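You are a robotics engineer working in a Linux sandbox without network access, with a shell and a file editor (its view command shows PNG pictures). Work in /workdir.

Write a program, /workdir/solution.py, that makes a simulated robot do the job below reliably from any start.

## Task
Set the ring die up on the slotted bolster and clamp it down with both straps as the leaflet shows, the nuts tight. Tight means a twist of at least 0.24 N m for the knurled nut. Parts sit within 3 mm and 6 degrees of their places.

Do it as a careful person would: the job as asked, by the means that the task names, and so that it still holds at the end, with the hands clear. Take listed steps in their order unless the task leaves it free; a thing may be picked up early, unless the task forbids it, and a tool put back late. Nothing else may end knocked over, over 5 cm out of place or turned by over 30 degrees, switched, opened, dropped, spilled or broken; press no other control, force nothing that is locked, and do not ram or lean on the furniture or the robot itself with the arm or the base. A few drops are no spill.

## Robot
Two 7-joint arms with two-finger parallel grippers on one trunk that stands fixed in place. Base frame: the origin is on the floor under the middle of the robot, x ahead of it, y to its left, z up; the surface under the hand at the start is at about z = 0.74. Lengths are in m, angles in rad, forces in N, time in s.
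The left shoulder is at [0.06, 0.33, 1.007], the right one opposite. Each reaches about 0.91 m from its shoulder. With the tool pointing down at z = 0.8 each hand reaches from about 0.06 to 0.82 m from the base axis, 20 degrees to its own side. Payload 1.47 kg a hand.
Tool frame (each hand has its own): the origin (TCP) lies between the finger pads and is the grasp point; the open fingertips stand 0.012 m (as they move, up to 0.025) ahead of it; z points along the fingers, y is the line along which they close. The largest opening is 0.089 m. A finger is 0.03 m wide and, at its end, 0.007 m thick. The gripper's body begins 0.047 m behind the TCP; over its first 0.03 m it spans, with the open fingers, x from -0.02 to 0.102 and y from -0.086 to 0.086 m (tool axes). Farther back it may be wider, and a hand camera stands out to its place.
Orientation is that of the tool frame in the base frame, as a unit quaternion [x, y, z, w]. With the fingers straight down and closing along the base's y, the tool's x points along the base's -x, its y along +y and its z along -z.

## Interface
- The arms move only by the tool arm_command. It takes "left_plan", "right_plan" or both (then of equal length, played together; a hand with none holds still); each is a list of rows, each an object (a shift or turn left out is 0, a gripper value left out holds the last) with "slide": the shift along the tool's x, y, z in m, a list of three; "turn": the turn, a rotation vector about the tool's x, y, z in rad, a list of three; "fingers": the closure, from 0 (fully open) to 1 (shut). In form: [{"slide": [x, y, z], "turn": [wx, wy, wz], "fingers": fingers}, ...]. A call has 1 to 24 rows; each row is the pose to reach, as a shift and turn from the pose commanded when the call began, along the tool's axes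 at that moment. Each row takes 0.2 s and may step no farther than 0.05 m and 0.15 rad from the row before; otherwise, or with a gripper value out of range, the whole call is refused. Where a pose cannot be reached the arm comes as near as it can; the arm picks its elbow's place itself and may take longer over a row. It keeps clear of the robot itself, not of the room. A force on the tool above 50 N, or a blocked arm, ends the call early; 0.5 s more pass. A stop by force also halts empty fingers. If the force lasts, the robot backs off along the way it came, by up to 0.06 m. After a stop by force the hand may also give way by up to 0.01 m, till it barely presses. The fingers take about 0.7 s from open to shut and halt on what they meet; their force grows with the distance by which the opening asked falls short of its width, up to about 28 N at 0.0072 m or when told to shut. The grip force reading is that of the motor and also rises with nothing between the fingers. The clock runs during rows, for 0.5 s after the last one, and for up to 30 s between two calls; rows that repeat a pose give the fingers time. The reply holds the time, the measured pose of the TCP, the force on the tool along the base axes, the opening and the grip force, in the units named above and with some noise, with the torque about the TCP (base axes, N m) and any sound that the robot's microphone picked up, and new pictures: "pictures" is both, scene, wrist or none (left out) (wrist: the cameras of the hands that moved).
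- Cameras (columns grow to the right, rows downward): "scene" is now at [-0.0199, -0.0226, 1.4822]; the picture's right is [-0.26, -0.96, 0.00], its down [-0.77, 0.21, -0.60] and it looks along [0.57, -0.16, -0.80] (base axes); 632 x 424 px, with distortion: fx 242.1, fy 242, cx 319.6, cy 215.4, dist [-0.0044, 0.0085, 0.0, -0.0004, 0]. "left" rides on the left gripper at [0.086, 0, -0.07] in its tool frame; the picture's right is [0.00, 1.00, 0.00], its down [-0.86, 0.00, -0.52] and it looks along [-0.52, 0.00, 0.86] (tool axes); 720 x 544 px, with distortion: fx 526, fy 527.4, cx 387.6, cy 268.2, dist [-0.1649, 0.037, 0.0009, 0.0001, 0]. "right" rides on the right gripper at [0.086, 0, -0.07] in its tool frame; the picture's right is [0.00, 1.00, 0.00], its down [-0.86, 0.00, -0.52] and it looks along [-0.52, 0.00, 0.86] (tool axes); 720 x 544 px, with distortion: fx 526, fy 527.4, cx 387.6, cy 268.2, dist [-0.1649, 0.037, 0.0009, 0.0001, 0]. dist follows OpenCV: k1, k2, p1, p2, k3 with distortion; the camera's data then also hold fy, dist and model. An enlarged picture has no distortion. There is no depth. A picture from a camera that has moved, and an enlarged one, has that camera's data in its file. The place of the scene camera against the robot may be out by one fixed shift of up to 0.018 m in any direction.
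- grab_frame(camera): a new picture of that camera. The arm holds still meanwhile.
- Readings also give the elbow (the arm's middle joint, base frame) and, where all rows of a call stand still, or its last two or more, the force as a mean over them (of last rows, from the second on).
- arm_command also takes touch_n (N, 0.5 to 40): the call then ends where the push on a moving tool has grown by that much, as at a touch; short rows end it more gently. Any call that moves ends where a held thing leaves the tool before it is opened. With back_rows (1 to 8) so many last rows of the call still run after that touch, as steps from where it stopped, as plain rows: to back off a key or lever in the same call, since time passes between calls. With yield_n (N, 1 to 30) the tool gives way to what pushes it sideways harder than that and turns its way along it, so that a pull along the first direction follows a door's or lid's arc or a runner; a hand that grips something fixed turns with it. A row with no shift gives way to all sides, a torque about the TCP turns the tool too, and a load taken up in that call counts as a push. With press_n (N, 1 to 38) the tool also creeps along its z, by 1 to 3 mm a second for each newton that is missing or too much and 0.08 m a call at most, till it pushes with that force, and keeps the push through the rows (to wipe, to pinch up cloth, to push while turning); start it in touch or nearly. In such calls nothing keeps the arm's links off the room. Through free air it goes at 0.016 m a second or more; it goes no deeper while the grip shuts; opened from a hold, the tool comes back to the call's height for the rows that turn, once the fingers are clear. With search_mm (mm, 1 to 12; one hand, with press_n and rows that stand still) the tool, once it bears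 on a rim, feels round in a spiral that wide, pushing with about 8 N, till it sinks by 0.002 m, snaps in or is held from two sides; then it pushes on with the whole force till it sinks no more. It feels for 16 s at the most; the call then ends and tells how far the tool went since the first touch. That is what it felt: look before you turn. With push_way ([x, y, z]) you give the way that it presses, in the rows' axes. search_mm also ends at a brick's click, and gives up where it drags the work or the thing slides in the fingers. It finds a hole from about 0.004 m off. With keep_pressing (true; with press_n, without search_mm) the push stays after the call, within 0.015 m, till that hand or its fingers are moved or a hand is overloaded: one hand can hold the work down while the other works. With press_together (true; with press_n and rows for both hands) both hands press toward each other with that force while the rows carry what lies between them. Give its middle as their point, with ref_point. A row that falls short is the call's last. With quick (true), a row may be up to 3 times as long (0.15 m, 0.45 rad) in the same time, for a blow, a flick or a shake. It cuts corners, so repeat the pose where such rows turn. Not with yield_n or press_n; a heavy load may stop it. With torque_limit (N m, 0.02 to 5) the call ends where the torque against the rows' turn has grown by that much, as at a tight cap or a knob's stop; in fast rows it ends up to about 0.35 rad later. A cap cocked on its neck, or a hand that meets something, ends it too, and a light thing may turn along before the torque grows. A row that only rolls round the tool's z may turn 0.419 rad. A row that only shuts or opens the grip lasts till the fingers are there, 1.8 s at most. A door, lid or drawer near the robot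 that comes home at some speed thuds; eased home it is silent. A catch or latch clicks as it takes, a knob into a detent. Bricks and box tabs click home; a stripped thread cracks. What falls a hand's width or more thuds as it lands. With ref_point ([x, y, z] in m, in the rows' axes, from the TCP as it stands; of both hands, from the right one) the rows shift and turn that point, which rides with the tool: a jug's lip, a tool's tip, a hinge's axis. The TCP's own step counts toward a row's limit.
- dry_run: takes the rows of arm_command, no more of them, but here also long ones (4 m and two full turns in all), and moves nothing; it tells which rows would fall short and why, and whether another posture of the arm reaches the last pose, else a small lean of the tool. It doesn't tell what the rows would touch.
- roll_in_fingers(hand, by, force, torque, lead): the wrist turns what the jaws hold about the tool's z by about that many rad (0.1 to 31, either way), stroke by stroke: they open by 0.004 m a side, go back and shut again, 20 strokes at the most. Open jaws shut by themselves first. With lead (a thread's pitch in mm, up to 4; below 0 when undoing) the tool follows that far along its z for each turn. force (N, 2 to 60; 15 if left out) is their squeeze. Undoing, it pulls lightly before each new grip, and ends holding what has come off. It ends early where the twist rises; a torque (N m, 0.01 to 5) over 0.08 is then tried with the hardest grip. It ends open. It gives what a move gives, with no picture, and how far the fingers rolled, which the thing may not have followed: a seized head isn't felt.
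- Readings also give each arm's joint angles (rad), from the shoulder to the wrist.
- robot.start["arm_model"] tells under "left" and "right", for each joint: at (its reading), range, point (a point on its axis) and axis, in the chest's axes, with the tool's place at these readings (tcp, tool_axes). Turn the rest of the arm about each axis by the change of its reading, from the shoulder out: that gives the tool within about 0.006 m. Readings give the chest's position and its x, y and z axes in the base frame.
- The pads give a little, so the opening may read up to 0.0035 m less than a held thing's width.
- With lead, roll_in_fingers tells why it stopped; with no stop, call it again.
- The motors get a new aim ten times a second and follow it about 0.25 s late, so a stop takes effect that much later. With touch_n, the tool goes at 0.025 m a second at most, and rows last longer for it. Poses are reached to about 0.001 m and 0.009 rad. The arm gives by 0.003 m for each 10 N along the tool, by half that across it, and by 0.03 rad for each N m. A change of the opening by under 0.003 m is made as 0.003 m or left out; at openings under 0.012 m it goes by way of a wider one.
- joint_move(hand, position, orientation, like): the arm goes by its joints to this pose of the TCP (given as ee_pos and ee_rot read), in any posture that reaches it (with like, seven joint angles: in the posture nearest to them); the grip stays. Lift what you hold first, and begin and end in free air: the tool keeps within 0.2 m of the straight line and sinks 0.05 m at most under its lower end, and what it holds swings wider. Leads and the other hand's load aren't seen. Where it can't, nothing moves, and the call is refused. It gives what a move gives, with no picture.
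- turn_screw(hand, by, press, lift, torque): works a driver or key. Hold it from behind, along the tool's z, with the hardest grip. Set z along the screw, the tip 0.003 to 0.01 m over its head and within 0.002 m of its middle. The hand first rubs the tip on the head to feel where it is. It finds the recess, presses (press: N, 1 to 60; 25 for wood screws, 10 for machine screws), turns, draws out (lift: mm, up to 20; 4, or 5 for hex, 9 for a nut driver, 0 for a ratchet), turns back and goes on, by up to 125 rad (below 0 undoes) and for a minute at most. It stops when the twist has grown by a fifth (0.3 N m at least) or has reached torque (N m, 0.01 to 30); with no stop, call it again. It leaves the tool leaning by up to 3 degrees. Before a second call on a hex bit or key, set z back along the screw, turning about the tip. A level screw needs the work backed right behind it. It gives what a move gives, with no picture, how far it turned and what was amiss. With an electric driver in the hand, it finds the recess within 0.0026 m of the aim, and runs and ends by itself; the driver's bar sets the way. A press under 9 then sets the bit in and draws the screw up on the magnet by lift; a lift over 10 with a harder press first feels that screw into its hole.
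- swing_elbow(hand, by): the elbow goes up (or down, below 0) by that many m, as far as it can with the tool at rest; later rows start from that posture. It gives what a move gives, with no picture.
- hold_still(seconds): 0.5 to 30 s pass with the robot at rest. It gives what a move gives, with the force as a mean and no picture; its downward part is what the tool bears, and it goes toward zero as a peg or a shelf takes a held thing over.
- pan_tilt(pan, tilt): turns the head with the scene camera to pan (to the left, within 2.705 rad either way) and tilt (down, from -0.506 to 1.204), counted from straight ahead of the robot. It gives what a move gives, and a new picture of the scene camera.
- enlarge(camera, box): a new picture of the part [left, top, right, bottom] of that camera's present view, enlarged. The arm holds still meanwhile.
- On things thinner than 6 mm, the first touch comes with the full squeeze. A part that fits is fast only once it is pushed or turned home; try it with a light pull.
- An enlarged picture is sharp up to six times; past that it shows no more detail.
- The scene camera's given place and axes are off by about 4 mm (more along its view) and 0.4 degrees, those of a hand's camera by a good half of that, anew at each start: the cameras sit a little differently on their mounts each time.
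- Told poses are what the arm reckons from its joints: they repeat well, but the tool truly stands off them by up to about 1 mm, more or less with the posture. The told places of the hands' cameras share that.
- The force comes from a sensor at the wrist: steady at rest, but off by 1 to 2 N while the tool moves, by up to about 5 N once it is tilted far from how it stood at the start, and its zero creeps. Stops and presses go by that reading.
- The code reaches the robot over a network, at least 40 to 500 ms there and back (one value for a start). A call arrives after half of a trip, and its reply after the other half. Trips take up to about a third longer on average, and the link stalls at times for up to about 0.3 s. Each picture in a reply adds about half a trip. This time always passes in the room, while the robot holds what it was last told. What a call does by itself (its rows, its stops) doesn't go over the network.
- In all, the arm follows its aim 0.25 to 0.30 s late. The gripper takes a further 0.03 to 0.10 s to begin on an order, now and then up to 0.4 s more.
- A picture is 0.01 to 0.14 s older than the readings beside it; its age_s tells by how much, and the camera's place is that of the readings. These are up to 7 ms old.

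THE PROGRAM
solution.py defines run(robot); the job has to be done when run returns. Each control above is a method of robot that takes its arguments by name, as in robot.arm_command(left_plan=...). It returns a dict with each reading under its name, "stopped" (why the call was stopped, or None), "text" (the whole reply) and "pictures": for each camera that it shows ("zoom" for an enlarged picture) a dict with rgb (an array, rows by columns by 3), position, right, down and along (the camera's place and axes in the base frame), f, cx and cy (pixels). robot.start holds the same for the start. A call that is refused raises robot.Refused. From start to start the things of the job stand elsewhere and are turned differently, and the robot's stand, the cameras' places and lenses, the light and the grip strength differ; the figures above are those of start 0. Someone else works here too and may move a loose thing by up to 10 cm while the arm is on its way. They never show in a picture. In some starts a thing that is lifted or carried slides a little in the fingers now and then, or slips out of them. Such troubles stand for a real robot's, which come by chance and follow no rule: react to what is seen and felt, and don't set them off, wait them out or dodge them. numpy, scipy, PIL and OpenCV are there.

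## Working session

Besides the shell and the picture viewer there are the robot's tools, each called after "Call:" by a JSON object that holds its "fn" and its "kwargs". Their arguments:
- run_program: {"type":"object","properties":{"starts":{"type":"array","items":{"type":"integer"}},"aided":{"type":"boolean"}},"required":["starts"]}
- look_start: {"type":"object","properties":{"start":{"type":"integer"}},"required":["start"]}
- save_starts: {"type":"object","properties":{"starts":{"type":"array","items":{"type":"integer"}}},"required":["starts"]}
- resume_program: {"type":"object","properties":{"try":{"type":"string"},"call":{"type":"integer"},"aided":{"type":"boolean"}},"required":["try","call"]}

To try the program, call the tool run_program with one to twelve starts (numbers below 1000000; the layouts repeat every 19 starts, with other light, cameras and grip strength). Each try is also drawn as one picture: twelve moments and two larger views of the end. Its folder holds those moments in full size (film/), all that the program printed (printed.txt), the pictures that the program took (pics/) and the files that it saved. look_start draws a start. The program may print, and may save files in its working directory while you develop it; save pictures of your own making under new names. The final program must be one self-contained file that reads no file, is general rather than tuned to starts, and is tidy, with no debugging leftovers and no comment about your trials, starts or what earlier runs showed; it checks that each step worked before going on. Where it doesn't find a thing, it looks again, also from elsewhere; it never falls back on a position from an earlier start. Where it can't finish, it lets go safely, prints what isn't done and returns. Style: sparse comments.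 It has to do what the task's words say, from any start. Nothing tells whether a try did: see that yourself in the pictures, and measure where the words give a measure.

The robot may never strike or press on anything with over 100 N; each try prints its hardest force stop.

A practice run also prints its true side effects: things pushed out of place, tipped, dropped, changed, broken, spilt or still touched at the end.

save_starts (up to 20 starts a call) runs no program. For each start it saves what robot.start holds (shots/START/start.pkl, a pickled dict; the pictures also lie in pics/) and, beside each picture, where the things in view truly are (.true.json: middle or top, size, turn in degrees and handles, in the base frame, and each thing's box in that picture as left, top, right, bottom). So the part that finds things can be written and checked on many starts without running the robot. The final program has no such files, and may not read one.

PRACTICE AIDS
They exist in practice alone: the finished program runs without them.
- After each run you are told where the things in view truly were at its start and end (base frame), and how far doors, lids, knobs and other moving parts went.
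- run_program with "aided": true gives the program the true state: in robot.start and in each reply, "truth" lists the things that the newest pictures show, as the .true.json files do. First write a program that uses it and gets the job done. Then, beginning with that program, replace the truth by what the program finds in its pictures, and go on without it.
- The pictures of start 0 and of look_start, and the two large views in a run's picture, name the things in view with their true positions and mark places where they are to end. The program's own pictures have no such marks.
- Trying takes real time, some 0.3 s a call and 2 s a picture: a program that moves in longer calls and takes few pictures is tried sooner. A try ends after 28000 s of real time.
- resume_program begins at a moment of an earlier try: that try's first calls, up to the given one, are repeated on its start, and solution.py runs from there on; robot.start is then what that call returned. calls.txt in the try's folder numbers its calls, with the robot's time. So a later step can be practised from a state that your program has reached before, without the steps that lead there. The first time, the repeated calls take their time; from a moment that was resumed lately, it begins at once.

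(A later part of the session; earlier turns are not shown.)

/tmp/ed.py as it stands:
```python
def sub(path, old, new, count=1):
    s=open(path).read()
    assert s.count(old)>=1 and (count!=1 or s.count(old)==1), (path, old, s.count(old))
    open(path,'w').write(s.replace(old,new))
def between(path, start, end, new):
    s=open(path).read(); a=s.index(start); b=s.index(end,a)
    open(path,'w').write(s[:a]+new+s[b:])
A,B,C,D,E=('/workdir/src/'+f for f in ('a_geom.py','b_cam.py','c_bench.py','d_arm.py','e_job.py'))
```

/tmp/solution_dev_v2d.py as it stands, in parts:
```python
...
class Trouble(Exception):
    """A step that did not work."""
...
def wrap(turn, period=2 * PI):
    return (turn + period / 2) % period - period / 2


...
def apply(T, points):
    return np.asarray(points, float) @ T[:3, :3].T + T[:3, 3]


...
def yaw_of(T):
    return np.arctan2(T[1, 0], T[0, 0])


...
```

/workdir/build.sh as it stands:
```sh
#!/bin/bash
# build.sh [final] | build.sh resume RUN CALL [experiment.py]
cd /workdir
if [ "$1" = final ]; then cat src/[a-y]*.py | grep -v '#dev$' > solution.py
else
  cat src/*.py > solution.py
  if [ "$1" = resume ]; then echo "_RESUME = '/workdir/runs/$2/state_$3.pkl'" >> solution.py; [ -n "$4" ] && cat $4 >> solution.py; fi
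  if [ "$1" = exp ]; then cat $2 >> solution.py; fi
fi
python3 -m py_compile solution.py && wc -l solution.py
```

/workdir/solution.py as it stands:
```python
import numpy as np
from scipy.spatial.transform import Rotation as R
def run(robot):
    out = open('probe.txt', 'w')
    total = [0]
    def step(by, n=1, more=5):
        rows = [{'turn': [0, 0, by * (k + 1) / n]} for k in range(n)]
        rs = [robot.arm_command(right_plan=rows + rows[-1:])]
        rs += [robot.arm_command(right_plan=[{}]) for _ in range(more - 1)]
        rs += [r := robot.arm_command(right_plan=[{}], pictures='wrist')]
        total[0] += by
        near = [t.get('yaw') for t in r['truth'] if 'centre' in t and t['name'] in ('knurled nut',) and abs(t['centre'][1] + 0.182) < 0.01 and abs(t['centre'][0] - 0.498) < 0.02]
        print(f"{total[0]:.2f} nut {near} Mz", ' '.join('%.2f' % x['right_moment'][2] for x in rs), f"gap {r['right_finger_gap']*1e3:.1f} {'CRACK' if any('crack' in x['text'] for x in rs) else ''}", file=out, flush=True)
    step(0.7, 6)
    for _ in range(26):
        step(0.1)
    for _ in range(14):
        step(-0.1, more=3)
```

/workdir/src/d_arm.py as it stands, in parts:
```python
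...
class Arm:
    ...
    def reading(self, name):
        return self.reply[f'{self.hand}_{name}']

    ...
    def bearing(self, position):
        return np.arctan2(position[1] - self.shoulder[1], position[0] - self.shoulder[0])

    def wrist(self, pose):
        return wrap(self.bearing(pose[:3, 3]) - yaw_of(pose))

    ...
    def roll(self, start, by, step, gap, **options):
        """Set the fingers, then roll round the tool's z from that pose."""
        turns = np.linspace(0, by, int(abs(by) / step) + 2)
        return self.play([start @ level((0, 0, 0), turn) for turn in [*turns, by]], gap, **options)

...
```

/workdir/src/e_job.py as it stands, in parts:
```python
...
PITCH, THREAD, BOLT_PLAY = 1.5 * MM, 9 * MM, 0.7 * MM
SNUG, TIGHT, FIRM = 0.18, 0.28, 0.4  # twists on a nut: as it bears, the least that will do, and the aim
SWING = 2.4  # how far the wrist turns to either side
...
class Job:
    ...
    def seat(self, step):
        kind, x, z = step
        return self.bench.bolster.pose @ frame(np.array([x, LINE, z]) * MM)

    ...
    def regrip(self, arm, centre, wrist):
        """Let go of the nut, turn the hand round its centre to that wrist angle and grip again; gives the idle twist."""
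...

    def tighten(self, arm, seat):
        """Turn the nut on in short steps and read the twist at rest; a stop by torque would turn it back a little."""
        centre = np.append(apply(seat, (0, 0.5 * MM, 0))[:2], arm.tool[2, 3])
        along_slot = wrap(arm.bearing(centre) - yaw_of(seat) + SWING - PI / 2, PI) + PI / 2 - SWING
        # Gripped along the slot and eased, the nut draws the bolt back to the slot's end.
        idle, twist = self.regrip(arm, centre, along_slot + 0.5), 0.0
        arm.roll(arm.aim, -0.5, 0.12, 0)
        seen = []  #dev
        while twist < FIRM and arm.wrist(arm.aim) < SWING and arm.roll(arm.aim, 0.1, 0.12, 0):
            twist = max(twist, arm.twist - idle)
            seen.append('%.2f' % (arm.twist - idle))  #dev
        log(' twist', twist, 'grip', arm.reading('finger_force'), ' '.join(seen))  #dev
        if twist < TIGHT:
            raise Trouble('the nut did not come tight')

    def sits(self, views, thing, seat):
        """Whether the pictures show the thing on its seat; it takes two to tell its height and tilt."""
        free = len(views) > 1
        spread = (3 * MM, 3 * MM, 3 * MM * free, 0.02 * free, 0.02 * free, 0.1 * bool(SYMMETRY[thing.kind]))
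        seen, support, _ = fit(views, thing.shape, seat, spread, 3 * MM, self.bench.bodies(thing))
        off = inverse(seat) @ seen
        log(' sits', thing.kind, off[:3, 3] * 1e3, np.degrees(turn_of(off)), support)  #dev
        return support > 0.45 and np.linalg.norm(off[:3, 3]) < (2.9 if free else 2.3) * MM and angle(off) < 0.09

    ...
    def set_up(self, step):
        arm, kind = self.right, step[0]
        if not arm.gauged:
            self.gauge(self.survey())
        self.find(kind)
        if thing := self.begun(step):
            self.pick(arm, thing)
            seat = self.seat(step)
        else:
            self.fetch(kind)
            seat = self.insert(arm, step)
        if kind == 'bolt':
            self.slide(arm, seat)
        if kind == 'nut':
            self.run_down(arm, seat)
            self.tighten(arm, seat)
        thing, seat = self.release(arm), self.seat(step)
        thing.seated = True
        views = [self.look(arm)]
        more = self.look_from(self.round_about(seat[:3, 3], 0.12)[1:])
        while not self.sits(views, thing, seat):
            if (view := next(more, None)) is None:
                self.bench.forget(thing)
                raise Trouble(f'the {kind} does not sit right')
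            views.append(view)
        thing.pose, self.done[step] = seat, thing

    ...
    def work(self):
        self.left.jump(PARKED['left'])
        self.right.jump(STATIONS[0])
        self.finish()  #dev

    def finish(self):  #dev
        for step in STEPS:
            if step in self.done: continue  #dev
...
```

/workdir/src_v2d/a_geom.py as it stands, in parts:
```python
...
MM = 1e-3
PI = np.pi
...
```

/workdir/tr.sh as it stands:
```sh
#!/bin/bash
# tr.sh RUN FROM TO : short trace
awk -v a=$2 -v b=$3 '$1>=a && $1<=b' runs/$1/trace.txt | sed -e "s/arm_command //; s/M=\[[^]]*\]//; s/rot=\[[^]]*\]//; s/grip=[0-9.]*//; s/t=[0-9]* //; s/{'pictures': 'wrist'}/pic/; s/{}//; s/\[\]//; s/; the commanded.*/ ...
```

```bash
cd /workdir; cat runs/036_*/probe.txt
```

```text
0.70 nut [39.0] Mz 0.02 0.02 0.01 0.01 0.02 0.01 gap 33.3 
0.80 nut [34.0] Mz 0.04 0.04 0.04 0.05 0.05 0.05 gap 33.3 
0.90 nut [28.0] Mz 0.03 0.03 0.03 0.04 0.04 0.04 gap 33.3 
1.00 nut [22.0] Mz 0.05 0.05 0.05 0.05 0.05 0.05 gap 33.3 
1.10 nut [17.0] Mz 0.07 0.06 0.05 0.06 0.06 0.06 gap 33.3 
1.20 nut [10.0] Mz 0.11 0.09 0.09 0.08 0.08 0.08 gap 33.3 
1.30 nut [5.0] Mz 0.11 0.09 0.09 0.09 0.10 0.09 gap 33.3 
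1.40 nut [-1.0] Mz 0.16 0.11 0.12 0.10 0.09 0.08 gap 33.3 
1.50 nut [-6.0] Mz 0.17 0.13 0.12 0.11 0.12 0.10 gap 33.3 
1.60 nut [-12.0] Mz 0.22 0.17 0.18 0.12 0.09 0.13 gap 33.3 
1.70 nut [-18.0] Mz 0.24 0.20 0.22 0.13 0.12 0.09 gap 33.3 
1.80 nut [-24.0] Mz 0.33 0.19 0.21 0.14 0.16 0.16 gap 33.3 
1.90 nut [-29.0] Mz 0.45 0.27 0.23 0.18 0.17 0.15 gap 33.3 
2.00 nut [-29.0] Mz 0.30 0.23 0.16 0.11 0.08 0.13 gap 33.5 
2.10 nut [-30.0] Mz 0.21 0.15 0.22 0.19 0.10 0.10 gap 34.0 
2.20 nut [-30.0] Mz 0.15 0.13 0.01 -0.01 0.00 -0.11 gap 33.5 
2.30 nut [-29.0] Mz 0.02 -0.01 -0.02 -0.04 -0.03 0.00 gap 33.3 
2.40 nut [-31.0] Mz 0.47 0.30 0.21 0.18 0.12 0.17 gap 33.3 
2.50 nut [-35.0] Mz 0.47 0.35 0.24 0.27 0.21 0.26 gap 33.3 
2.60 nut [-35.0] Mz 0.38 0.30 0.19 0.16 0.10 0.17 gap 33.5 
2.70 nut [-36.0] Mz 0.26 0.10 0.13 0.11 0.11 0.09 gap 34.0 
2.80 nut [-35.0] Mz 0.11 0.12 0.02 -0.05 -0.02 -0.01 gap 33.5 
2.90 nut [-35.0] Mz 0.02 -0.06 -0.15 -0.16 -0.18 -0.11 gap 33.3 
3.00 nut [-35.0] Mz 0.33 0.14 0.23 0.10 0.10 0.15 gap 32.8 
3.10 nut [-36.0] Mz 0.35 0.24 0.25 0.23 0.22 0.16 gap 33.5 
3.20 nut [-36.0] Mz 0.09 0.16 0.13 0.05 0.00 0.14 gap 34.0 
3.30 nut [-36.0] Mz 0.17 0.08 0.01 0.02 0.08 -0.07 gap 34.0 
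3.20 nut [-35.0] Mz -0.16 -0.08 -0.07 -0.01 gap 34.0 
3.10 nut [-35.0] Mz -0.02 0.01 0.04 0.10 gap 33.5 
3.00 nut [-35.0] Mz 0.06 0.17 0.04 0.09 gap 32.8 
2.90 nut [-35.0] Mz -0.39 -0.17 -0.15 -0.09 gap 33.3 
2.80 nut [-34.0] Mz -0.26 -0.11 -0.07 -0.06 gap 33.5 
2.70 nut [-34.0] Mz -0.19 -0.03 -0.09 0.00 gap 34.0 
2.60 nut [-34.0] Mz -0.12 0.00 0.09 0.12 gap 33.5 
2.50 nut [-34.0] Mz 0.02 0.11 0.22 0.18 gap 33.3 
2.40 nut [-34.0] Mz -0.19 -0.23 -0.04 -0.05 gap 32.8 
2.30 nut [-28.0] Mz -0.30 -0.13 -0.01 -0.10 gap 32.8 
2.20 nut [-23.0] Mz -0.25 -0.23 -0.18 -0.01 gap 32.8 
2.10 nut [-17.0] Mz -0.19 -0.15 -0.09 -0.05 gap 32.8 
2.00 nut [-11.0] Mz -0.18 -0.07 -0.05 -0.10 gap 32.8 
1.90 nut [-5.0] Mz -0.12 -0.10 -0.08 -0.06 gap 32.8 
```

```bash
cd /workdir; python3 - <<'E'
exec(open('/tmp/ed.py').read())
between(E,"    def tighten(self, arm, seat):","    def sits(self", '''    def tighten(self, arm, seat):
        """Turn the nut on in short steps and read the twist after each; a stop by torque would turn it back a little."""
        centre = np.append(apply(seat, (0, 0.5 * MM, 0))[:2], arm.tool[2, 3])
        # Gripped along the slot and eased, the nut draws the bolt back to the slot's end.
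        self.regrip(arm, centre, wrap(arm.bearing(centre) - yaw_of(seat), PI) + 0.4)
        for turn in (-0.8, 0.8):
            arm.roll(arm.aim, turn, 0.12, 0)
        idle, twists = self.regrip(arm, centre, 0.4), [0, 0]
        seen = []  #dev
        while twists[-2] < FIRM and arm.wrist(arm.aim) < SWING and arm.roll(arm.aim, 0.1, 0.12, 0):
            twists = sorted(twists + [arm.twist - idle])
            seen.append('%.2f' % (arm.twist - idle))  #dev
        log(' twist', twists[-2], 'grip', arm.reading('finger_force'), ' '.join(seen))  #dev
        if twists[-2] < TIGHT:
            raise Trouble('the nut did not come tight')

''')
sub(E,"SNUG, TIGHT, FIRM = 0.18, 0.28, 0.4  # twists on a nut: as it bears, the least that will do, and the aim",
      "SNUG, TIGHT, FIRM = 0.18, 0.28, 0.36  # twists on a nut: as it bears, the least that will do, and the aim")
sub(E,"            self.tighten(arm, seat)\n","            self.tighten(arm, self.seat(step))\n")
E
./tr.sh 035_start209 52 63 170;  awk '$1>=36 && $1<=63' runs/035_start209/log.txt | cut -c1-130; echo; for r in runs/03[25]_*; do echo "${r#runs/} $(grep -E 'sits bolt' $r/log.txt | sed 's/.*sits bolt *\[ *[-0-9.]* *\([-0-9.]*\) .*/\1/' | tr '\n' ' ') | $(grep -E 'guide \[ *-?7' $r/log.txt | sed 's/.*guide \[ *\([-0-9.]*\) *\([-0-9.]*\) .*/\2/' | tr '\n' ' ')"; done
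```

```text
52 p14 right {'touch_n': 6} pos=[589. 60.4 810. ] F=[0.0, 0.4, -0.5] q=[ 0.47 0.83 0.24 1.3 -0.21 1.03 0.75] gap=22.4 
53 p14 right pos=[589. 60.4 810. ] F=[0.0, 0.1, -0.4] q=[ 0.47 0.83 0.24 1.3 -0.21 1.03 0.75] gap=9.7 
54 p15 right pic pos=[589. 60.5 810. ] F=[0.1, 0.0, -0.5] q=[ 0.47 0.83 0.24 1.3 -0.21 1.03 0.75] gap=9.7 
55 p15 right pos=[499.1 -88.3 905. ] F=[-0.4, 0.2, -1.3] q=[ 0.24 0.18 0.28 2.02 -0.06 0.95 0.53] gap=9.7 
56 p16 right pic pos=[499.2 -88.3 904.9] F=[-0.2, 0.2, -1.2] q=[ 0.24 0.18 0.28 2.02 -0.06 0.95 0.53] gap=9.7 
57 p16 right pos=[544.4 -87.4 843. ] F=[-0.3, 0.1, -0.7] q=[ 0.25 0.39 0.24 1.91 -0.12 0.85 0.54] gap=9.7 
58 p16 right {'touch_n': 4.5} pos=[544.4 -87.4 818. ] F=[0.0, 0.3, -0.2] q=[ 0.25 0.44 0.23 1.93 -0.14 0.79 0.55] gap=9.7 stopped in row 18 : the force on the tool change
59 p16 right pos=[543.4 -87.8 818.6] F=[-0.1, 0.3, -0.8] q=[ 0.25 0.43 0.23 1.93 -0.14 0.79 0.55] gap=9.7 
60 p16 right {'touch_n': 6} pos=[598.2 -87.5 818.1] F=[0.0, 0.4, -1.1] q=[ 0.25 0.58 0.21 1.7 -0.15 0.88 0.51] gap=9.7 stopped in row 20 : the force on the tool changed b
61 p16 right pos=[598. -87.3 818.2] F=[0.1, 0.5, -0.6] q=[ 0.25 0.58 0.21 1.7 -0.15 0.88 0.51] gap=19.6 
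62 p16 right pos=[597.5 -86.9 889. ] F=[-0.2, 0.3, -0.3] q=[ 0.24 0.48 0.22 1.64 -0.12 1.03 0.49] gap=19.6 
63 p17 right pic pos=[597.5 -87. 888.5] F=[-0.2, 0.3, -0.3] q=[ 0.24 0.48 0.22 1.64 -0.12 1.03 0.49] gap=19.6 
36 p10  sits bolt [0.  0.6 0. ] [0.  0.  1.6] 0.81
36 p10 relay bolt right 6.00
38 p11 see bolt [-0.2 -0.   0. ]  0.60
41 p11 grip bolt room 6.00 gap 9.70 lean [-0.  2.  0.] -0.49
45 p12 put down [ 1.  -0.2 -0.2] lean [ 0.  2. -0.] 0.90
48 p13 see bolt [0.2 0.4 0. ]  0.76
50 p14 see bolt [-0.1 -0.1  0. ]  0.80
53 p14 grip bolt room 6.00 gap 9.70 lean [ 0. -0.  0.] 0.64
54 p15  in hand [-0.5 -0.4] 14.03 0.73 9.70
56 p16  in hand [0.  0.1] -3.18 0.80 9.70
58 p16  down [-0.2  0.2  0. ] [0. 0.] [ 0.   0.3 -0.2] 9.70
60 p16  slid [-0.   0.6  0.1] [ 0.   0.4 -1.1]
63 p17  sits bolt [-0.7 -1.2  0. ] [ 0.   0.  -1.4] 0.73

032_start200 0.6 0.5  | 9.4 9.1 9.4 8.9 9.4 9.3 
032_start201 0.6 0.6  | 9.4 9.4 9.5 9.4 9.5 9.6 
032_start202 0.7 0.3  | 9.3 9.2 9.6 9.8 9.1 9.4 
032_start203 0.2 0.1  | 9.2 9.1 9.4 9.3 9.3 9. 
032_start204 0.4 0.1  | 9.4 9.2 9.5 9.4 8.9 9.3 
032_start205 0.6 0.6  | 9.3 9.4 9. 8.9 9.2 9.5 
032_start206 0.5 0.6  | 9.3 9.2 9.6 9.2 9.4 8.9 
032_start207 0.8 0.8  | 9.3 9.2 9. 9.2 9.1 9.2 
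032_start208 0.4 0.5 0.2  | 9.4 9.2 9.4 8.9 9.3 8.6 
032_start211 0.6 0.4  | 9.2 9.2 9.3 9.2 9.5 9.5 
035_start209 0.6 -1.2  | 9.2 8. 9.2 8. 9. 7.4 
035_start210 0.2 0.4  | 9.1 9.4 9.7 8.9 9.5 9.6 
035_start212 0.8 0.5  | 9.2 9.1 9.3 9.1 9.1 9.2 
035_start213 0.7 0.3  | 9.5 9.1 9.4 9.1 9.9 8.7 
035_start214 0.8 0.2  | 9.4 9.1 9.1 9.1 9.4 9.2 
035_start215 -0. 0.8  | 9.1 9.3 9.1 9.7 8.6 8.9 
035_start216 0.6 0.2  | 9.2 9.3 8.9 9. 9.2 8.8 
035_start217 0.4 0.4  | 9.2 9.1 9.8 9.4 10. 8.9 
035_start218 0.3 0.4  | 9.2 9.3 9.4 9.4 9.8 9.4 8.7 
035_start223 0.2 0.4  | 9.2 9.2 9.7 9.5 9.8 9.2 
```

```bash
cd /workdir; ls runs/035_start209 | grep state | tr '\n' ' '; ./build.sh resume 035_start209 251; awk '$1>=64 && $1<=125' runs/035_start212/log.txt | cut -c1-120; echo; awk '$1>=160 && $1<=222' runs/035_start218/log.txt | cut -c1-120
```

```text
state_112.pkl state_137.pkl state_151.pkl state_165.pkl state_178.pkl state_191.pkl state_2.pkl state_251.pkl state_36.pkl state_63.pkl state_76.pkl state_99.pkl 1813 solution.py
65 p19 see die [-0.3  0.4  0. ]  0.82
68 p19 grip die room 6.00 gap 29.60 lean [0. 0. 0.] -1.34
69 p20  in hand [ 0.2 -0.2] -0.00 0.74 29.60
71 p21  in hand [-0.1  0.3] 0.02 0.68 29.60
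71 p21  guide [ 0.3  9.  28. ] 0.88
73 p21  wring [ 0.5 -0.6 -1.5] [-0.9  0.1  0.4]
74 p21  wring [ 0.7 -0.1 -2.3] [0.6 0.9 2.6]
75 p21  wring [ 0.5 -0.2 -2.4] [-1.2  0.2  3.6]
76 p21  wring [ 1.1 -0.1 -2.6] [-0.5  1.2  3.6]
77 p21  wring [-0.1  0.  -3.5] [-2.3  1.1  3.9]
78 p21  down [-0.3  0.4 14.4] [0. 0.] [-1.   0.3  1.1] 29.20
80 p21  wring [ 0.4  0.3 -2. ] [-0.2  0.5  0. ]
81 p21  wring [ 0.1  0.2 -2.2] [-0.3  1.5  2.8]
82 p21  wring [-0.8  1.1 -3.8] [-3.1  1.1  1.9]
83 p21  down [-0.6  0.9 13.7] [ 0.2 -0.3] [0.1 0.2 0.6] 29.20
85 p21  wring [ 0.6 -0.1 -2.3] [0.1 0.8 0.5]
86 p21  wring [ 0.2  0.1 -2.8] [-1.1  1.3  2.3]
87 p21  wring [-0.5  0.8 -3.5] [-3.4  1.7  2.2]
88 p21  down [ 0.2  0.8 13.9] [ 0.6 -0.8] [-0.6  0.8  0.7] 28.80
90 p21  wring [ 0.  -0.3 -2.4] [ 0.1  0.5 -0.2]
91 p21  wring [-0.1 -0.4 -3. ] [-0.4  0.2  0.4]
92 p21  wring [ 0.3  0.6 -2.6] [-1.2  1.5  2.8]
93 p21  wring [ 0.1  0.6 -3.8] [0.2 0.5 2.1]
94 p21  down [-0.1 -1.5 14.2] [ 0.5 -1.3] [-0.2  0.7 -0.6] 28.80
95 p21 TROUBLE the die did not go in
100 p22 put down [0.4 0.7 0.3] lean [-0. -0. -0.] -0.82
103 p23 see die [-0.3 -1.7  0. ]  0.74
107 p24 see die [-0.4 -0.6  0. ]  0.83
110 p24 grip die room 6.00 gap 29.60 lean [0. 0. 0.] -0.75
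111 p25  in hand [-0.3  0. ] 0.02 0.75 29.60
113 p26  in hand [-0.6  0.3] 0.01 0.72 29.60
113 p26  guide [ 0.2  9.3 28. ] 0.89
115 p26  wring [ 0.1 -0.5 -1.5] [0.4 0.3 0.4]
116 p26  wring [ 0.   0.  -3.5] [-0.3  0.8 -0.5]
117 p26  down [ 0.7  0.1 -0. ] [0. 0.] [-0.2  0.2  0.6] 29.60
120 p27  sits die [-0.1  1.1  0. ] [0. 0. 0.] 0.76
122 p28 see heel [ 0.6 -0.   0. ]  0.90
125 p28 grip heel room 6.00 gap 35.90 lean [0. 0. 0.] -1.08

162 p44  sits strap [-0.4  0.8  0. ] [ 0.   0.  -0.2] 0.84
165 p45 see strap [-1.1 -0.6  0. ]  0.88
168 p45 grip strap room 6.00 gap 30.10 lean [0. 0. 0.] 0.08
169 p46  in hand [-0.   0.1] 0.30 0.75 30.10
171 p47  in hand [-0.4 -0. ] -0.10 0.74 30.10
171 p47  guide [-71.9   9.3   8. ] 0.76
174 p47  rub [-0.5  0.2  4.6] [-0.1  0.5 -1.8]
175 p47  down [0.5 0.7 4.5] [0. 0.] [-0.5 -0.2  0. ] 30.10
175 p47 TROUBLE the strap did not go in
180 p48 put down [0.4 0.2 6.7] lean [ 0. -0.  0.] 0.71
183 p49 see strap [0.2 0.6 0. ]  0.87
187 p50 see strap [-0.2 -0.1  0. ]  0.90
190 p50 grip strap room 6.00 gap 30.10 lean [ 0. -0.  0.] 0.72
191 p51  in hand [-0.3  0.1] -0.61 0.79 30.10
193 p52  in hand [1.3 0.3] 2.14 0.52 30.10
193 p52 TROUBLE the strap is not held as it should be
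198 p53 put down [0.6 0.6 2.4] lean [ 0. -0.  0.] 0.71
201 p54 see strap [0.5 0.4 0. ]  0.87
205 p55 see strap [-0.5 -0.2  0. ]  0.92
208 p55 grip strap room 6.00 gap 30.10 lean [ 0. -0.  0.] 0.71
209 p56  in hand [0.6 0.1] 0.68 0.79 30.10
211 p57  in hand [ 0.2 -0.2] 1.25 0.58 30.10
211 p57  guide [-71.7   9.4   8. ] 0.78
214 p57  down [0.3 0.1 1.1] [0. 0.] [-0.2  0.4 -1.8] 30.10
217 p58  sits strap [0.6 1.1 0. ] [0.  0.  0.8] 0.75
219 p59 see washer [-0.3 -0.   0. ]  0.94
222 p59 grip washer room 6.00 gap 0.00 lean [0. 0. 0.] 2.00
222 p59 TROUBLE the washer is not between the fingers
```

Call:
{"fn": "resume_program", "kwargs": {"try": "035_start209", "call": 251}}

```text
start 209: the program ran to its end; ended at 723 s after 69 calls; force stops 0; side effects: none; picture: runs/037_start209/film.png
truly, at the start (base frame, m): die holder middle [0.394, 0.029, 0.749], turned -177.0 degrees; ring die middle [0.643, -0.452, 0.754], turned -49.0 degrees; tee bolt middle [0.653, 0.113, 0.776], turned 169.0 degrees; heel block middle [0.496, -0.267, 0.75], turned 18.0 degrees; clamp strap middle [0.709, -0.178, 0.746], turned -113.0 degrees; thick washer middle [0.431, -0.127, 0.744], turned -36.0 degrees; tee bolt middle [0.392, -0.212, 0.776], turned -178.0 degrees; heel block middle [0.498, -0.202, 0.75], turned -131.0 degrees; clamp strap middle [0.516, -0.519, 0.746], turned 171.0 degrees; thick washer middle [0.697, -0.457, 0.744], turned -119.0 degrees; knurled nut middle [0.482, 0.047, 0.749], turned -2.0 degrees; knurled nut middle [0.533, -0.386, 0.749], turned -107.0 degrees; slotted bolster middle [0.589, -0.16, 0.76], turned -90.0 degrees; clip carton middle [0.468, 0.22, 0.749], turned 0.0 degrees; tag carton middle [0.578, 0.22, 0.749],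 turned 0.0 degrees; brown mailer right inner wall middle [0.511, 0.291, 0.741], turned to 0.0 degrees (shut 90.0, open 0.0)
truly, at the end (base frame, m): die holder middle [0.598, -0.159, 0.777], turned 90.0 degrees; ring die middle [0.598, -0.159, 0.782], turned 3.0 degrees; tee bolt middle [0.597, -0.088, 0.785], turned 87.0 degrees; heel block middle [0.598, -0.265, 0.775], turned 90.0 degrees; clamp strap middle [0.598, -0.232, 0.792], turned -90.0 degrees; thick washer middle [0.598, -0.232, 0.802], turned -42.0 degrees; tee bolt middle [0.598, -0.232, 0.785], turned 177.0 degrees; heel block middle [0.599, -0.054, 0.775], turned -90.0 degrees; clamp strap middle [0.597, -0.087, 0.792], turned -90.0 degrees; thick washer middle [0.596, -0.088, 0.802], turned -115.0 degrees; knurled nut middle [0.598, -0.232, 0.815], turned -33.0 degrees; knurled nut middle [0.597, -0.088, 0.815], turned -110.0 degrees; slotted bolster middle [0.589, -0.16, 0.76], turned -90.0 degrees; leaflet middle [0.878, -0.211, 0.873], turned -83.0 degrees; brown mailer left outer wall middle [0.511, 0.62, 0.741], turned to -0.0 degrees (shut 90.0, open 0.0); brown mailer front wall middle [0.421, 0.49, 0.741], turned to 0.0 degrees (shut 90.0, open 0.0)
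truly, parts that move: brown mailer right inner wall turns from 90 (shut) to 0 (open) degrees: 0 at the start, 0 to 0 on the way, 0 at the end; brown mailer left outer wall turns from 90 (shut) to 0 (open) degrees: -0 at the start, -0 to -0 on the way, -0 at the end; brown mailer front wall turns from 90 (shut) to 0 (open) degrees: 0 at the start, 0 to 0 on the way, 0 at the end; brown mailer right wall top turns from 90 (shut) to 0 (open) degrees: 0 at the start, 0 to 0 on the way, 0 at the end
320 p63 DONE
```

```bash
cd /workdir; cut -c1-140 runs/037_start209/log.txt | tail -22; ./tr.sh 037_start209 294 312 150; awk '$1>=55 && $1<=290' runs/035_start216/log.txt | grep -v -E " see | guide" | cut -c1-110
```

```text
257 p58  in hand [ 0.6 -0.5] -0.14 0.83 34.10
259 p59  in hand [ 0.1 -0. ] -0.14 0.89 34.10
259 p59  guide [-72.    7.4   8. ] 0.67
261 p59  down [ 0.1 -0.3  8.2] [0. 0.] [ 0.3  0.9 -0.2] 34.10
262 p59  stroke 2.51 37.28 False False [-0.5  0.  -0.4] 34.10
266 p59  stroke 7.31 37.28 False False [-0.2  0.4 -0.4] 33.70
270 p59  stroke 12.12 37.28 False False [ 1.3 -0.1 -0.7] 33.70
274 p59  stroke 16.92 37.28 False False [-0.3  0.2 -0.2] 32.80
278 p59  stroke 21.73 37.28 False False [-0.8 -1.2  0.4] 32.80
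282 p59  stroke 26.53 37.28 False False [ 0.2  0.9 -0.2] 32.80
286 p59  stroke 31.34 37.28 False False [ 0.6 -0.3 -0.4] 32.80
290 p59  stroke 34.29 37.28 False False [ 0.8 -1.  -0.5] 32.80
295 p59  stroke 38.16 37.28 True True [ 0.1  0.9 -0.6] 33.70
310 p59  twist 0.45 grip 27.70 0.25 0.25 0.20 0.11 -0.04 0.45 0.46
313 p60  sits nut [ 0.3 -0.8  0. ] [0. 0. 0.] 0.91
320 p63  sits die [-0.5  0.2 -0.9] [-1.4  0.  -0. ] 0.67
320 p63  sits strap [ 0.3  0.4 -0.1] [ 0.1 -0.8 -0.1] 0.70
320 p63  sits strap [-0.4 -1.3 -0.1] [ 1.2 -0.7  0.5] 0.79
320 p63  sits nut [ 0.2  0.3 -0.3] [-0.1 -0.2 -0. ] 0.88
320 p63  sits nut [ 0.2 -1.2 -0.2] [ 0.1  0.6 -0. ] 0.90
320 p63 DONE
320 p63 real time 326.17 cpu 3.21
294 p59 right {'torque_limit': 0.18} pos=[596.8 -87.6 834.5] F=[0.3, -0.2, -0.5] q=[ 0.16 0.56 0.32 1.7 -0.21 0.92 0.2 ] gap=34.1 
295 p59 right {'torque_limit': 0.18} pos=[596.1 -87.4 834.6] F=[0.1, 0.9, -0.6] q=[ 0.38 0.54 0.05 1.7 -0.03 0.91 1.49] gap=33.7 stopped in row 13 : t
296 p59 right pos=[596.1 -87.3 834.6] F=[0.3, 1.1, -0.6] q=[ 0.38 0.54 0.05 1.7 -0.03 0.91 1.48] gap=46.0 
297 p59 right pos=[598.8 -87.6 834.2] F=[0.3, 0.6, -0.1] q=[ 0.06 0.59 0.44 1.68 -0.3 0.94 -0.57] gap=46.0 
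298 p59 right pos=[597. -86.3 834.4] F=[-4.4, 1.3, 1.0] q=[ 0.06 0.59 0.44 1.68 -0.3 0.94 -0.57] gap=32.8 
299 p59 right pos=[596.1 -86.4 834.6] F=[-4.7, 1.8, 0.6] q=[-0.05 0.62 0.58 1.68 -0.4 0.96 -1.31] gap=32.8 
300 p59 right pos=[597.6 -86.3 834.4] F=[-2.3, 2.0, -0.4] q=[ 0.07 0.59 0.43 1.68 -0.29 0.93 -0.58] gap=32.8 
301 p59 right pos=[599.1 -87.6 834.2] F=[0.1, 1.0, -0.6] q=[ 0.07 0.59 0.43 1.68 -0.28 0.94 -0.58] gap=46.4 
302 p59 right pos=[598.9 -87.6 834.4] F=[0.0, 0.7, -0.9] q=[ 0.22 0.56 0.24 1.69 -0.16 0.91 0.49] gap=46.4 
303 p59 right pos=[598.9 -87.7 834.4] F=[-0.2, 1.6, -0.6] q=[ 0.22 0.56 0.24 1.69 -0.16 0.91 0.49] gap=33.7 
304 p59 right pos=[598.9 -87.9 834.3] F=[-1.0, 0.0, 0.8] q=[ 0.23 0.56 0.22 1.69 -0.14 0.91 0.57] gap=33.7 
305 p59 right pos=[598.9 -88.1 834.3] F=[0.4, 0.4, -0.5] q=[ 0.25 0.55 0.21 1.69 -0.13 0.91 0.66] gap=34.1 
306 p59 right pos=[599. -88.5 834.2] F=[1.2, 0.6, -0.7] q=[ 0.26 0.55 0.18 1.69 -0.12 0.91 0.76] gap=34.1 
307 p59 right pos=[598.7 -88.6 834.2] F=[0.7, -1.6, -0.5] q=[ 0.28 0.55 0.16 1.69 -0.11 0.91 0.86] gap=33.7 
308 p59 right pos=[597.9 -88.2 834. ] F=[-2.5, -2.1, 1.0] q=[ 0.3 0.55 0.14 1.69 -0.1 0.91 0.96] gap=32.8 
309 p59 right pos=[598.7 -88.8 834.2] F=[-1.0, -2.8, 0.4] q=[ 0.31 0.55 0.13 1.68 -0.09 0.92 1.03] gap=32.8 
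310 p59 right pos=[598.3 -88.8 834.2] F=[-1.2, -2.3, -0.5] q=[ 0.33 0.55 0.11 1.69 -0.08 0.91 1.12] gap=33.2 
311 p59 right pos=[598.4 -88.9 834.2] F=[0.2, 0.7, -0.4] q=[ 0.33 0.55 0.11 1.69 -0.08 0.91 1.12] gap=43.6 
312 p59 right pos=[597.9 -89.5 904.4] F=[0.2, 1.0, -0.7] q=[ 0.32 0.46 0.12 1.62 -0.06 1.07 1.1 ] gap=43.6 
55 p15 grip holder room 6.00 gap 55.90 lean [0. 0. 0.] -1.20
56 p16  in hand [ 0.2 -0.3] 0.46 0.87 55.90
58 p17  in hand [ 0.3 -0.1] -0.45 0.75 55.90
60 p17  down [ 0.5 -0.4  0.2] [0. 0.] [ 0.4  0.2 -4.9] 55.90
63 p18  sits holder [ 0.1 -0.3  0. ] [0.  0.  0.3] 0.78
68 p19 grip die room 6.00 gap 29.90 lean [0. 0. 0.] -1.14
69 p20  in hand [ 0.2 -0.9] -0.00 0.72 29.90
70 p20 TROUBLE the right arm stopped in row 4 (right hand): the held thing left the tool; the commanded pose i
70 p20 lost die [344.7  13.7 766. ]
74 p21 found heel [241.9  21.5 751.1] [ 0.  0. 10.] 0.77
74 p21 found die [312.2   0.  755.6] [9.4 3.5 0. ] 0.64
74 p21 relay die right 6.00
80 p22 grip die room 6.00 gap 29.20 lean [-0.  -5.6 -0. ] 0.54
86 p23 put down [ 0.2 -0.1 -0.8] lean [-0.  6.  0.] -1.33
94 p25 grip die room 6.00 gap 29.20 lean [0. 0. 0.] -1.36
95 p26  in hand [ 0.2 -0.2] 0.02 0.65 29.20
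97 p27  in hand [-0.7 -0.3] -0.03 0.68 29.20
99 p27  wring [ 0.4 -0.2 -2.7] [ 0.1  0.1 -1.3]
100 p27  wring [ 0.2  0.1 -4. ] [ 0.4  0.  -1.2]
101 p27  down [ 0.7 -0.  -0.2] [0. 0.] [-0.1  0.3  0. ] 29.20
104 p28  sits die [ 0.1 -0.1  0. ] [0. 0. 0.] 0.78
110 p29 grip heel room 6.00 gap 36.10 lean [0. 0. 0.] -1.91
111 p30  in hand [ 0.7 -0.9] 0.12 0.86 36.10
113 p31  in hand [-0.9  0. ] -0.54 0.90 36.10
115 p31  down [0.3 0.5 0.3] [0. 0.] [ 0.  -0.1 -0.2] 36.10
118 p32  sits heel [ 0.1 -0.6  0. ] [0.  0.  0.1] 0.89
123 p33 grip heel room 6.00 gap 36.10 lean [0. 0. 0.] -1.92
124 p34  in hand [ 0.6 -0.8] -0.12 0.88 36.10
126 p35  in hand [ 0.  -0.1] 0.01 0.87 36.10
128 p35  down [ 0.5  0.2 -0.3] [0. 0.] [0.4 0.  0. ] 36.10
131 p36  sits heel [-0.9 -0.3  0. ] [ 0.   0.  -0.3] 0.88
136 p37 grip strap room 6.00 gap 29.90 lean [0. 0. 0.] -0.43
137 p38  in hand [ 0.4 -0.4] 1.20 0.71 29.90
139 p39  in hand [ 0.8 -0.3] 0.03 0.72 29.90
142 p39  down [0.1 0.1 0.1] [0. 0.] [ 0.2  0.  -1.8] 29.90
145 p40  sits strap [ 0.1 -0.2  0. ] [0.  0.  0.2] 0.77
150 p41 grip strap room 6.00 gap 29.90 lean [0. 0. 0.] 0.02
151 p42  in hand [0.2 0.5] 1.57 0.75 29.90
152 p42 TROUBLE the right arm stopped in row 5 (right hand): the held thing left the tool; the commanded pose 
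152 p42 lost strap [ 507.9 -444.8  784.5]
158 p44 tracked strap [ 503.5 -453.4  755.9] [-2.4  9.7 -0.3] 0.74
158 p44 relay strap right 2.50
163 p45 grip strap room 2.50 gap 83.90 lean [ 0.  -5.6 -0. ] -2.06
168 p46 put down [-0.1 -0.2  0.2] lean [ 0.   6.4 -0. ] 1.23
177 p48 grip strap room 6.00 gap 29.90 lean [ 0.  0. -0.] -0.35
178 p49  in hand [0.4 0. ] 2.50 0.79 29.90
180 p50  in hand [-0.1 -0.8] -0.06 0.72 29.90
183 p50  down [ 0.3 -0.3 -0. ] [0. 0.] [ 0.2  0.3 -1.6] 29.90
186 p51  sits strap [ 0.5 -0.1  0. ] [ 0.   0.  -0.1] 0.78
191 p52 grip washer room 6.00 gap 23.90 lean [ 0.  0. -0.] -1.07
192 p53  in hand [ 0.1 -0.5] 0.00 0.85 23.90
194 p54  in hand [ 0.7 -0.3] 0.00 0.78 23.90
196 p54  down [ 0.2 -0.2 -0.1] [0. 0.] [0.6 0.2 0.4] 23.90
199 p55  sits washer [-0.6 -1.   0. ] [0. 0. 0.] 0.90
204 p56 grip washer room 6.00 gap 23.90 lean [0. 0. 0.] -2.34
205 p57  in hand [ 0.6 -0.6] -0.00 0.84 23.90
207 p58  in hand [-1.3 -0.3] -0.00 0.73 23.90
207 p58 TROUBLE the washer is not held as it should be
212 p59 put down [ 0.   0.3 -0.2] lean [ 0.  0. -0.] -2.53
222 p61 grip washer room 6.00 gap 23.90 lean [0. 0. 0.] -2.56
223 p62  in hand [-0.4 -0.3] 0.00 0.85 23.90
225 p63  in hand [-1.8 -0.3] 0.00 0.75 23.90
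225 p63 TROUBLE the washer is not held as it should be
230 p64 put down [ 0.5  0.5 -0.3] lean [-0. -0. -0.] -2.53
240 p66 grip washer room 6.00 gap 23.90 lean [0. 0. 0.] -2.50
241 p67  in hand [ 0.5 -0.5] -0.00 0.83 23.90
242 p67 TROUBLE the right arm stopped in row 5 (right hand): the held thing left the tool; the commanded pose 
242 p67 lost washer [ 340.3 -137.9  765.9]
246 p68 found washer [ 335.1 -121.1  744.6] [ 0.  0. 10.] 0.93
251 p69 grip washer room 6.00 gap 25.30 lean [0. 0. 0.] -2.54
252 p70  in hand [ 0.3 -0.1] 0.00 0.84 25.30
253 p70 TROUBLE the right arm stopped in row 5 (right hand): the held thing left the tool; the commanded pose 
253 p70 lost washer [ 339.1 -121.1  775.5]
261 p72 tracked washer [ 346.3 -134.9  753.7] [-1.7  9.8  0. ] 0.63
261 p72 relay washer right 4.81
269 p73 grip washer room 4.74 gap 23.90 lean [-0.  -5.6  0. ] -1.08
273 p74 put down [ 0.  -0.5 -0.8] lean [ 0.  6. -0.] -1.33
281 p76 grip washer room 6.00 gap 26.00 lean [0. 0. 0.] -1.73
282 p77  in hand [ 0.6 -0.8] 0.00 0.81 26.00
284 p78  in hand [-0.2 -0.3] 0.00 0.80 26.00
286 p78  down [-0.1  0.3  0.1] [0. 0.] [0.9 0.3 0.7] 26.00
289 p79  sits washer [ 0.3 -0.9  0. ] [0. 0. 0.] 0.92
```

```bash
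cd /workdir; python3 - <<'E'
exec(open('/tmp/ed.py').read())
sub(E,"apply(seat, (0, 0.5 * MM, 0))","apply(seat, (0, 1.5 * MM, 0))")
sub(E,"""        self.finish()  #dev

    def finish(self):  #dev
""","""        self.finish()  #dev
    def finish(self):  #dev
""")
E
./build.sh final; awk 'length>120 {print FILENAME": "FNR": "length}' src/[a-y]*.py | head -30; echo; awk 'length>120 {print FNR": "$0}' solution.py; python3 -m pyflakes solution.py 2>&1 | head; grep -n -E "log\(|dev|print|pickle|open\(" solution.py; python3 - <<'E'
import ast,re,collections
src=open('/workdir/solution.py').read(); t=ast.parse(src)
names=collections.Counter(re.findall(r'[A-Za-z_]\w*',src))
print([n for n,c in names.items() if c==1 and re.search(r'(def |class |^|self\.)'+n+r'\b *(\(|=|,|:)',src,re.M)])
# unused locals
for f in ast.walk(t):
    if isinstance(f,ast.FunctionDef):
        st={n.id for n in ast.walk(f) if isinstance(n,ast.Name) and isinstance(n.ctx,ast.Store)}|{a.arg for a in f.args.args}
        ld={n.id for n in ast.walk(f) if isinstance(n,ast.Name) and isinstance(n.ctx,ast.Load)}
        u=st-ld-{'_','self'}
        if u: print(f.name,u)
E
grep -n "#" solution.py | cut -c1-170
```

```text
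1694 solution.py
src/c_bench.py: 250: 123
src/c_bench.py: 328: 157
src/c_bench.py: 338: 121
src/e_job.py: 100: 122
src/e_job.py: 277: 142
src/e_job.py: 289: 121
src/e_job.py: 425: 126
src/e_job.py: 436: 121
src/e_job.py: 462: 121
src/e_job.py: 495: 121

816:         seen = view.inside(pixels) & view.overlooks(self.cells()) & ((self.cells() - view.eye) @ view.pose[:3, 2] > 0.05)
1193:         nexts = [pose for pose, *_ in stances(Thing(kind, rest), True) if righted(kind, inverse(pose) @ rest) is not None]
1519:                 first = [raised(arm.aim, 3 * MM)] + [raised(aim, rest + up * MM) for up in (4, 4, 2.5, 1, 0, -1, -2, -3)]
1543:         """Let go of the nut, turn the hand round its centre to that wrist angle and grip again; gives the idle twist."""
1575:         """Turn the nut on in short steps and read the twist after each; a stop by torque would turn it back a little."""
python3.13: No module named pyflakes
292:        self.image = np.log(rgb + 12)
1691:            print(f'Stopped: {trouble}.')
1694:    print('Not done: ' + ', '.join(undone) + '.' if undone else 'The die is set up and clamped.')
['run']
seat {'kind'}
26:# ---------------------------------------------------------------- frames
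86:# ---------------------------------------------------------------- shapes (given in mm, kept in m)
112:        self.edges = np.zeros((0, 13))  # point, tangent, the normals of the two faces that meet, chamfer
113:        self.blocks = []  # (corners, face normals, face offsets)
114:        self.barrels = []  # (radius, low, high) round the z axis
176:        # A chamfer shows by its middle where both faces show, else by its side on the outline.
204:TOP = 28  # the bolster's top over the bench
205:LINE = 9  # the set-up's middle line behind the bolster's middle
256:# ---------------------------------------------------------------- pictures
258:# how far a fit may shift and turn a thing
486:# ---------------------------------------------------------------- what stands on the bench
489:GUIDE = {'die': 'holder', 'strap': 'bolt', 'washer': 'bolt', 'nut': 'bolt'}  # what a thing goes into or over
510:# how far things are tilted when they lie fallen on the bench, and when they lean on something
512:LOOK_ALIKE = {'nut': PI, 'heel': PI / 2, 'holder': PI}  # turned over by that much, they look much the same
520:        self.views, self.score = list(views), score  # the pictures that gave the pose, and how well
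615:        self.boards = []  # the leaflet, as a shape and its pose
617:        self.doubtful = []  # matches too weak to be trusted while there is more to look at
618:        self.lost = []  # where things were last known that are not there any more
619:        self.awkward = []  # hand poses that have failed
620:        self.ground = np.zeros(GRID.shape[:2], np.int8)  # 1 bare, -1 taken, 0 not seen
622:        self.beyond = self.ground < 0  # past the bench's edges
875:# ---------------------------------------------------------------- arms
938:        self.mount, self.gauged = np.eye(4), False  # how the camera sits off its told place
939:        self.thing = self.hold = None  # what the fingers hold, and its pose in the tool frame
942:        self.aim = self.tool  # the pose last commanded, from which rows count
982:        # A far lean away from the shoulder would pass the wrist's dead point and swing the elbow out.
1096:# ---------------------------------------------------------------- grasps
1098:# in mm: the fingertips' height over a thing's foot
1101:TIPS_BACK = 0.42  # the tilt from which all but a bolt tip back onto their feet
1126:    if any_way and (thing.upright or SYMMETRY[thing.kind] == PI):  # straight sides may be held by their tops
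1215:# ---------------------------------------------------------------- the job
1217:# what goes where on the bolster, in the leaflet's order: kind, x and the foot's height (mm)
1221:# in mm over its seat: where a thing meets the rim of its place, and where it may stop (the nut on its thread)
1225:SNUG, TIGHT, FIRM = 0.18, 0.28, 0.36  # twists on a nut: as it bears, the least that will do, and the aim
1226:SWING = 2.4  # how far the wrist turns to either side
1236:        self.done = {}  # the steps that are done, each with its thing
1238:    # ------------------------------------------------------------ moving and looking
1344:    # ------------------------------------------------------------ taking things
1450:    # ------------------------------------------------------------ setting things in
1577:        # Gripped along the slot and eased, the nut draws the bolt back to the slot's end.
1630:    # ------------------------------------------------------------ the whole
```

```bash
cd /workdir; python3 - <<'E'
import json,glob,collections
for f in sorted(glob.glob('runs/*/truth.txt')):
    seen=collections.defaultdict(list)
    for l in open(f):
        p,ts=json.loads(l)
        for n,c,y,t in ts:
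            if t>150 and n in('ring die','thick washer','clamp strap','heel block','die holder','knurled nut'): seen[n].append((p,round(c[2],3)))
    if seen: print(f[5:-10],{k:(v[0],v[-1],len(v)) for k,v in seen.items()})
E
```

```text
023_start1 {'ring die': ((45, 0.832), (106, 0.782), 60), 'heel block': ((60, 0.75), (106, 0.775), 47)}
023_start16 {'ring die': ((38, 0.776), (169, 0.782), 31), 'heel block': ((46, 0.757), (55, 0.751), 8), 'clamp strap': ((137, 0.815), (169, 0.792), 21)}
026_start0 {'ring die': ((51, 0.792), (62, 0.782), 10)}
026_start10 {'ring die': ((35, 0.754), (107, 0.782), 73), 'thick washer': ((77, 0.744), (107, 0.802), 21), 'knurled nut': ((84, 0.749), (99, 0.859), 16)}
026_start17 {'ring die': ((62, 0.796), (98, 0.782), 35)}
027_start0 {'clamp strap': ((83, 0.746), (151, 0.792), 69), 'knurled nut': ((115, 0.055), (151, 0.055), 37)}
027_start3 {'heel block': ((66, 0.8), (106, 0.775), 24), 'clamp strap': ((76, 0.746), (106, 0.792), 16)}
027_start9 {'ring die': ((55, 0.782), (155, 0.782), 101)}
028_start100 {'ring die': ((45, 0.797), (102, 0.782), 56)}
028_start102 {'ring die': ((44, 0.812), (96, 0.782), 53), 'clamp strap': ((63, 0.746), (96, 0.792), 34)}
028_start106 {'heel block': ((106, 0.811), (156, 0.775), 47), 'thick washer': ((135, 0.744), (156, 0.802), 16)}
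028_start107 {'ring die': ((40, 0.787), (112, 0.782), 67), 'clamp strap': ((56, 0.746), (112, 0.792), 53), 'thick washer': ((76, 0.744), (111, 0.802), 21)}
028_start111 {'heel block': ((66, 0.793), (106, 0.775), 41)}
030_start103 {'heel block': ((100, 0.812), (133, 0.775), 17), 'thick washer': ((116, 0.744), (142, 0.802), 24), 'knurled nut': ((128, 0.749), (142, 0.749), 8)}
030_start104 {'knurled nut': ((101, 0.749), (102, 0.749), 2)}
031_start118 {'heel block': ((50, 0.751), (50, 0.751), 1), 'thick washer': ((80, 0.768), (103, 0.802), 32)}
031_start120 {'ring die': ((31, 0.754), (90, 0.782), 58), 'thick washer': ((64, 0.772), (90, 0.802), 25)}
031_start121 {'ring die': ((48, 0.754), (106, 0.782), 59)}
```

```bash
cd /workdir; ls; wc -l src/*.py solution.py; awk 'length>120 {print FILENAME": "FNR": "length}' src/*.py
```

```text
__pycache__
build.sh
chk.sh
dbg
devcam.py
devlib.py
dropall.py
hist.py
kin.py
lg.sh
log.txt
mont.py
pics
plotq.py
pp.py
runs
shots
solution.py
src
src_v1
src_v2a
src_v2b
src_v2c
src_v2d
start0
survey_dev.py
tr.sh
   253 src/a_geom.py
   230 src/b_cam.py
   394 src/c_bench.py
   221 src/d_arm.py
   624 src/e_job.py
    89 src/z_dev.py
  1694 solution.py
  3505 total
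src/c_bench.py: 250: 123
src/c_bench.py: 328: 157
src/c_bench.py: 338: 121
src/e_job.py: 100: 122
src/e_job.py: 277: 142
src/e_job.py: 289: 121
src/e_job.py: 425: 126
src/e_job.py: 436: 121
src/e_job.py: 462: 121
src/e_job.py: 495: 121
src/z_dev.py: 9: 177
src/z_dev.py: 48: 197
src/z_dev.py: 52: 134
src/z_dev.py: 53: 408
src/z_dev.py: 60: 124
src/z_dev.py: 68: 147
```

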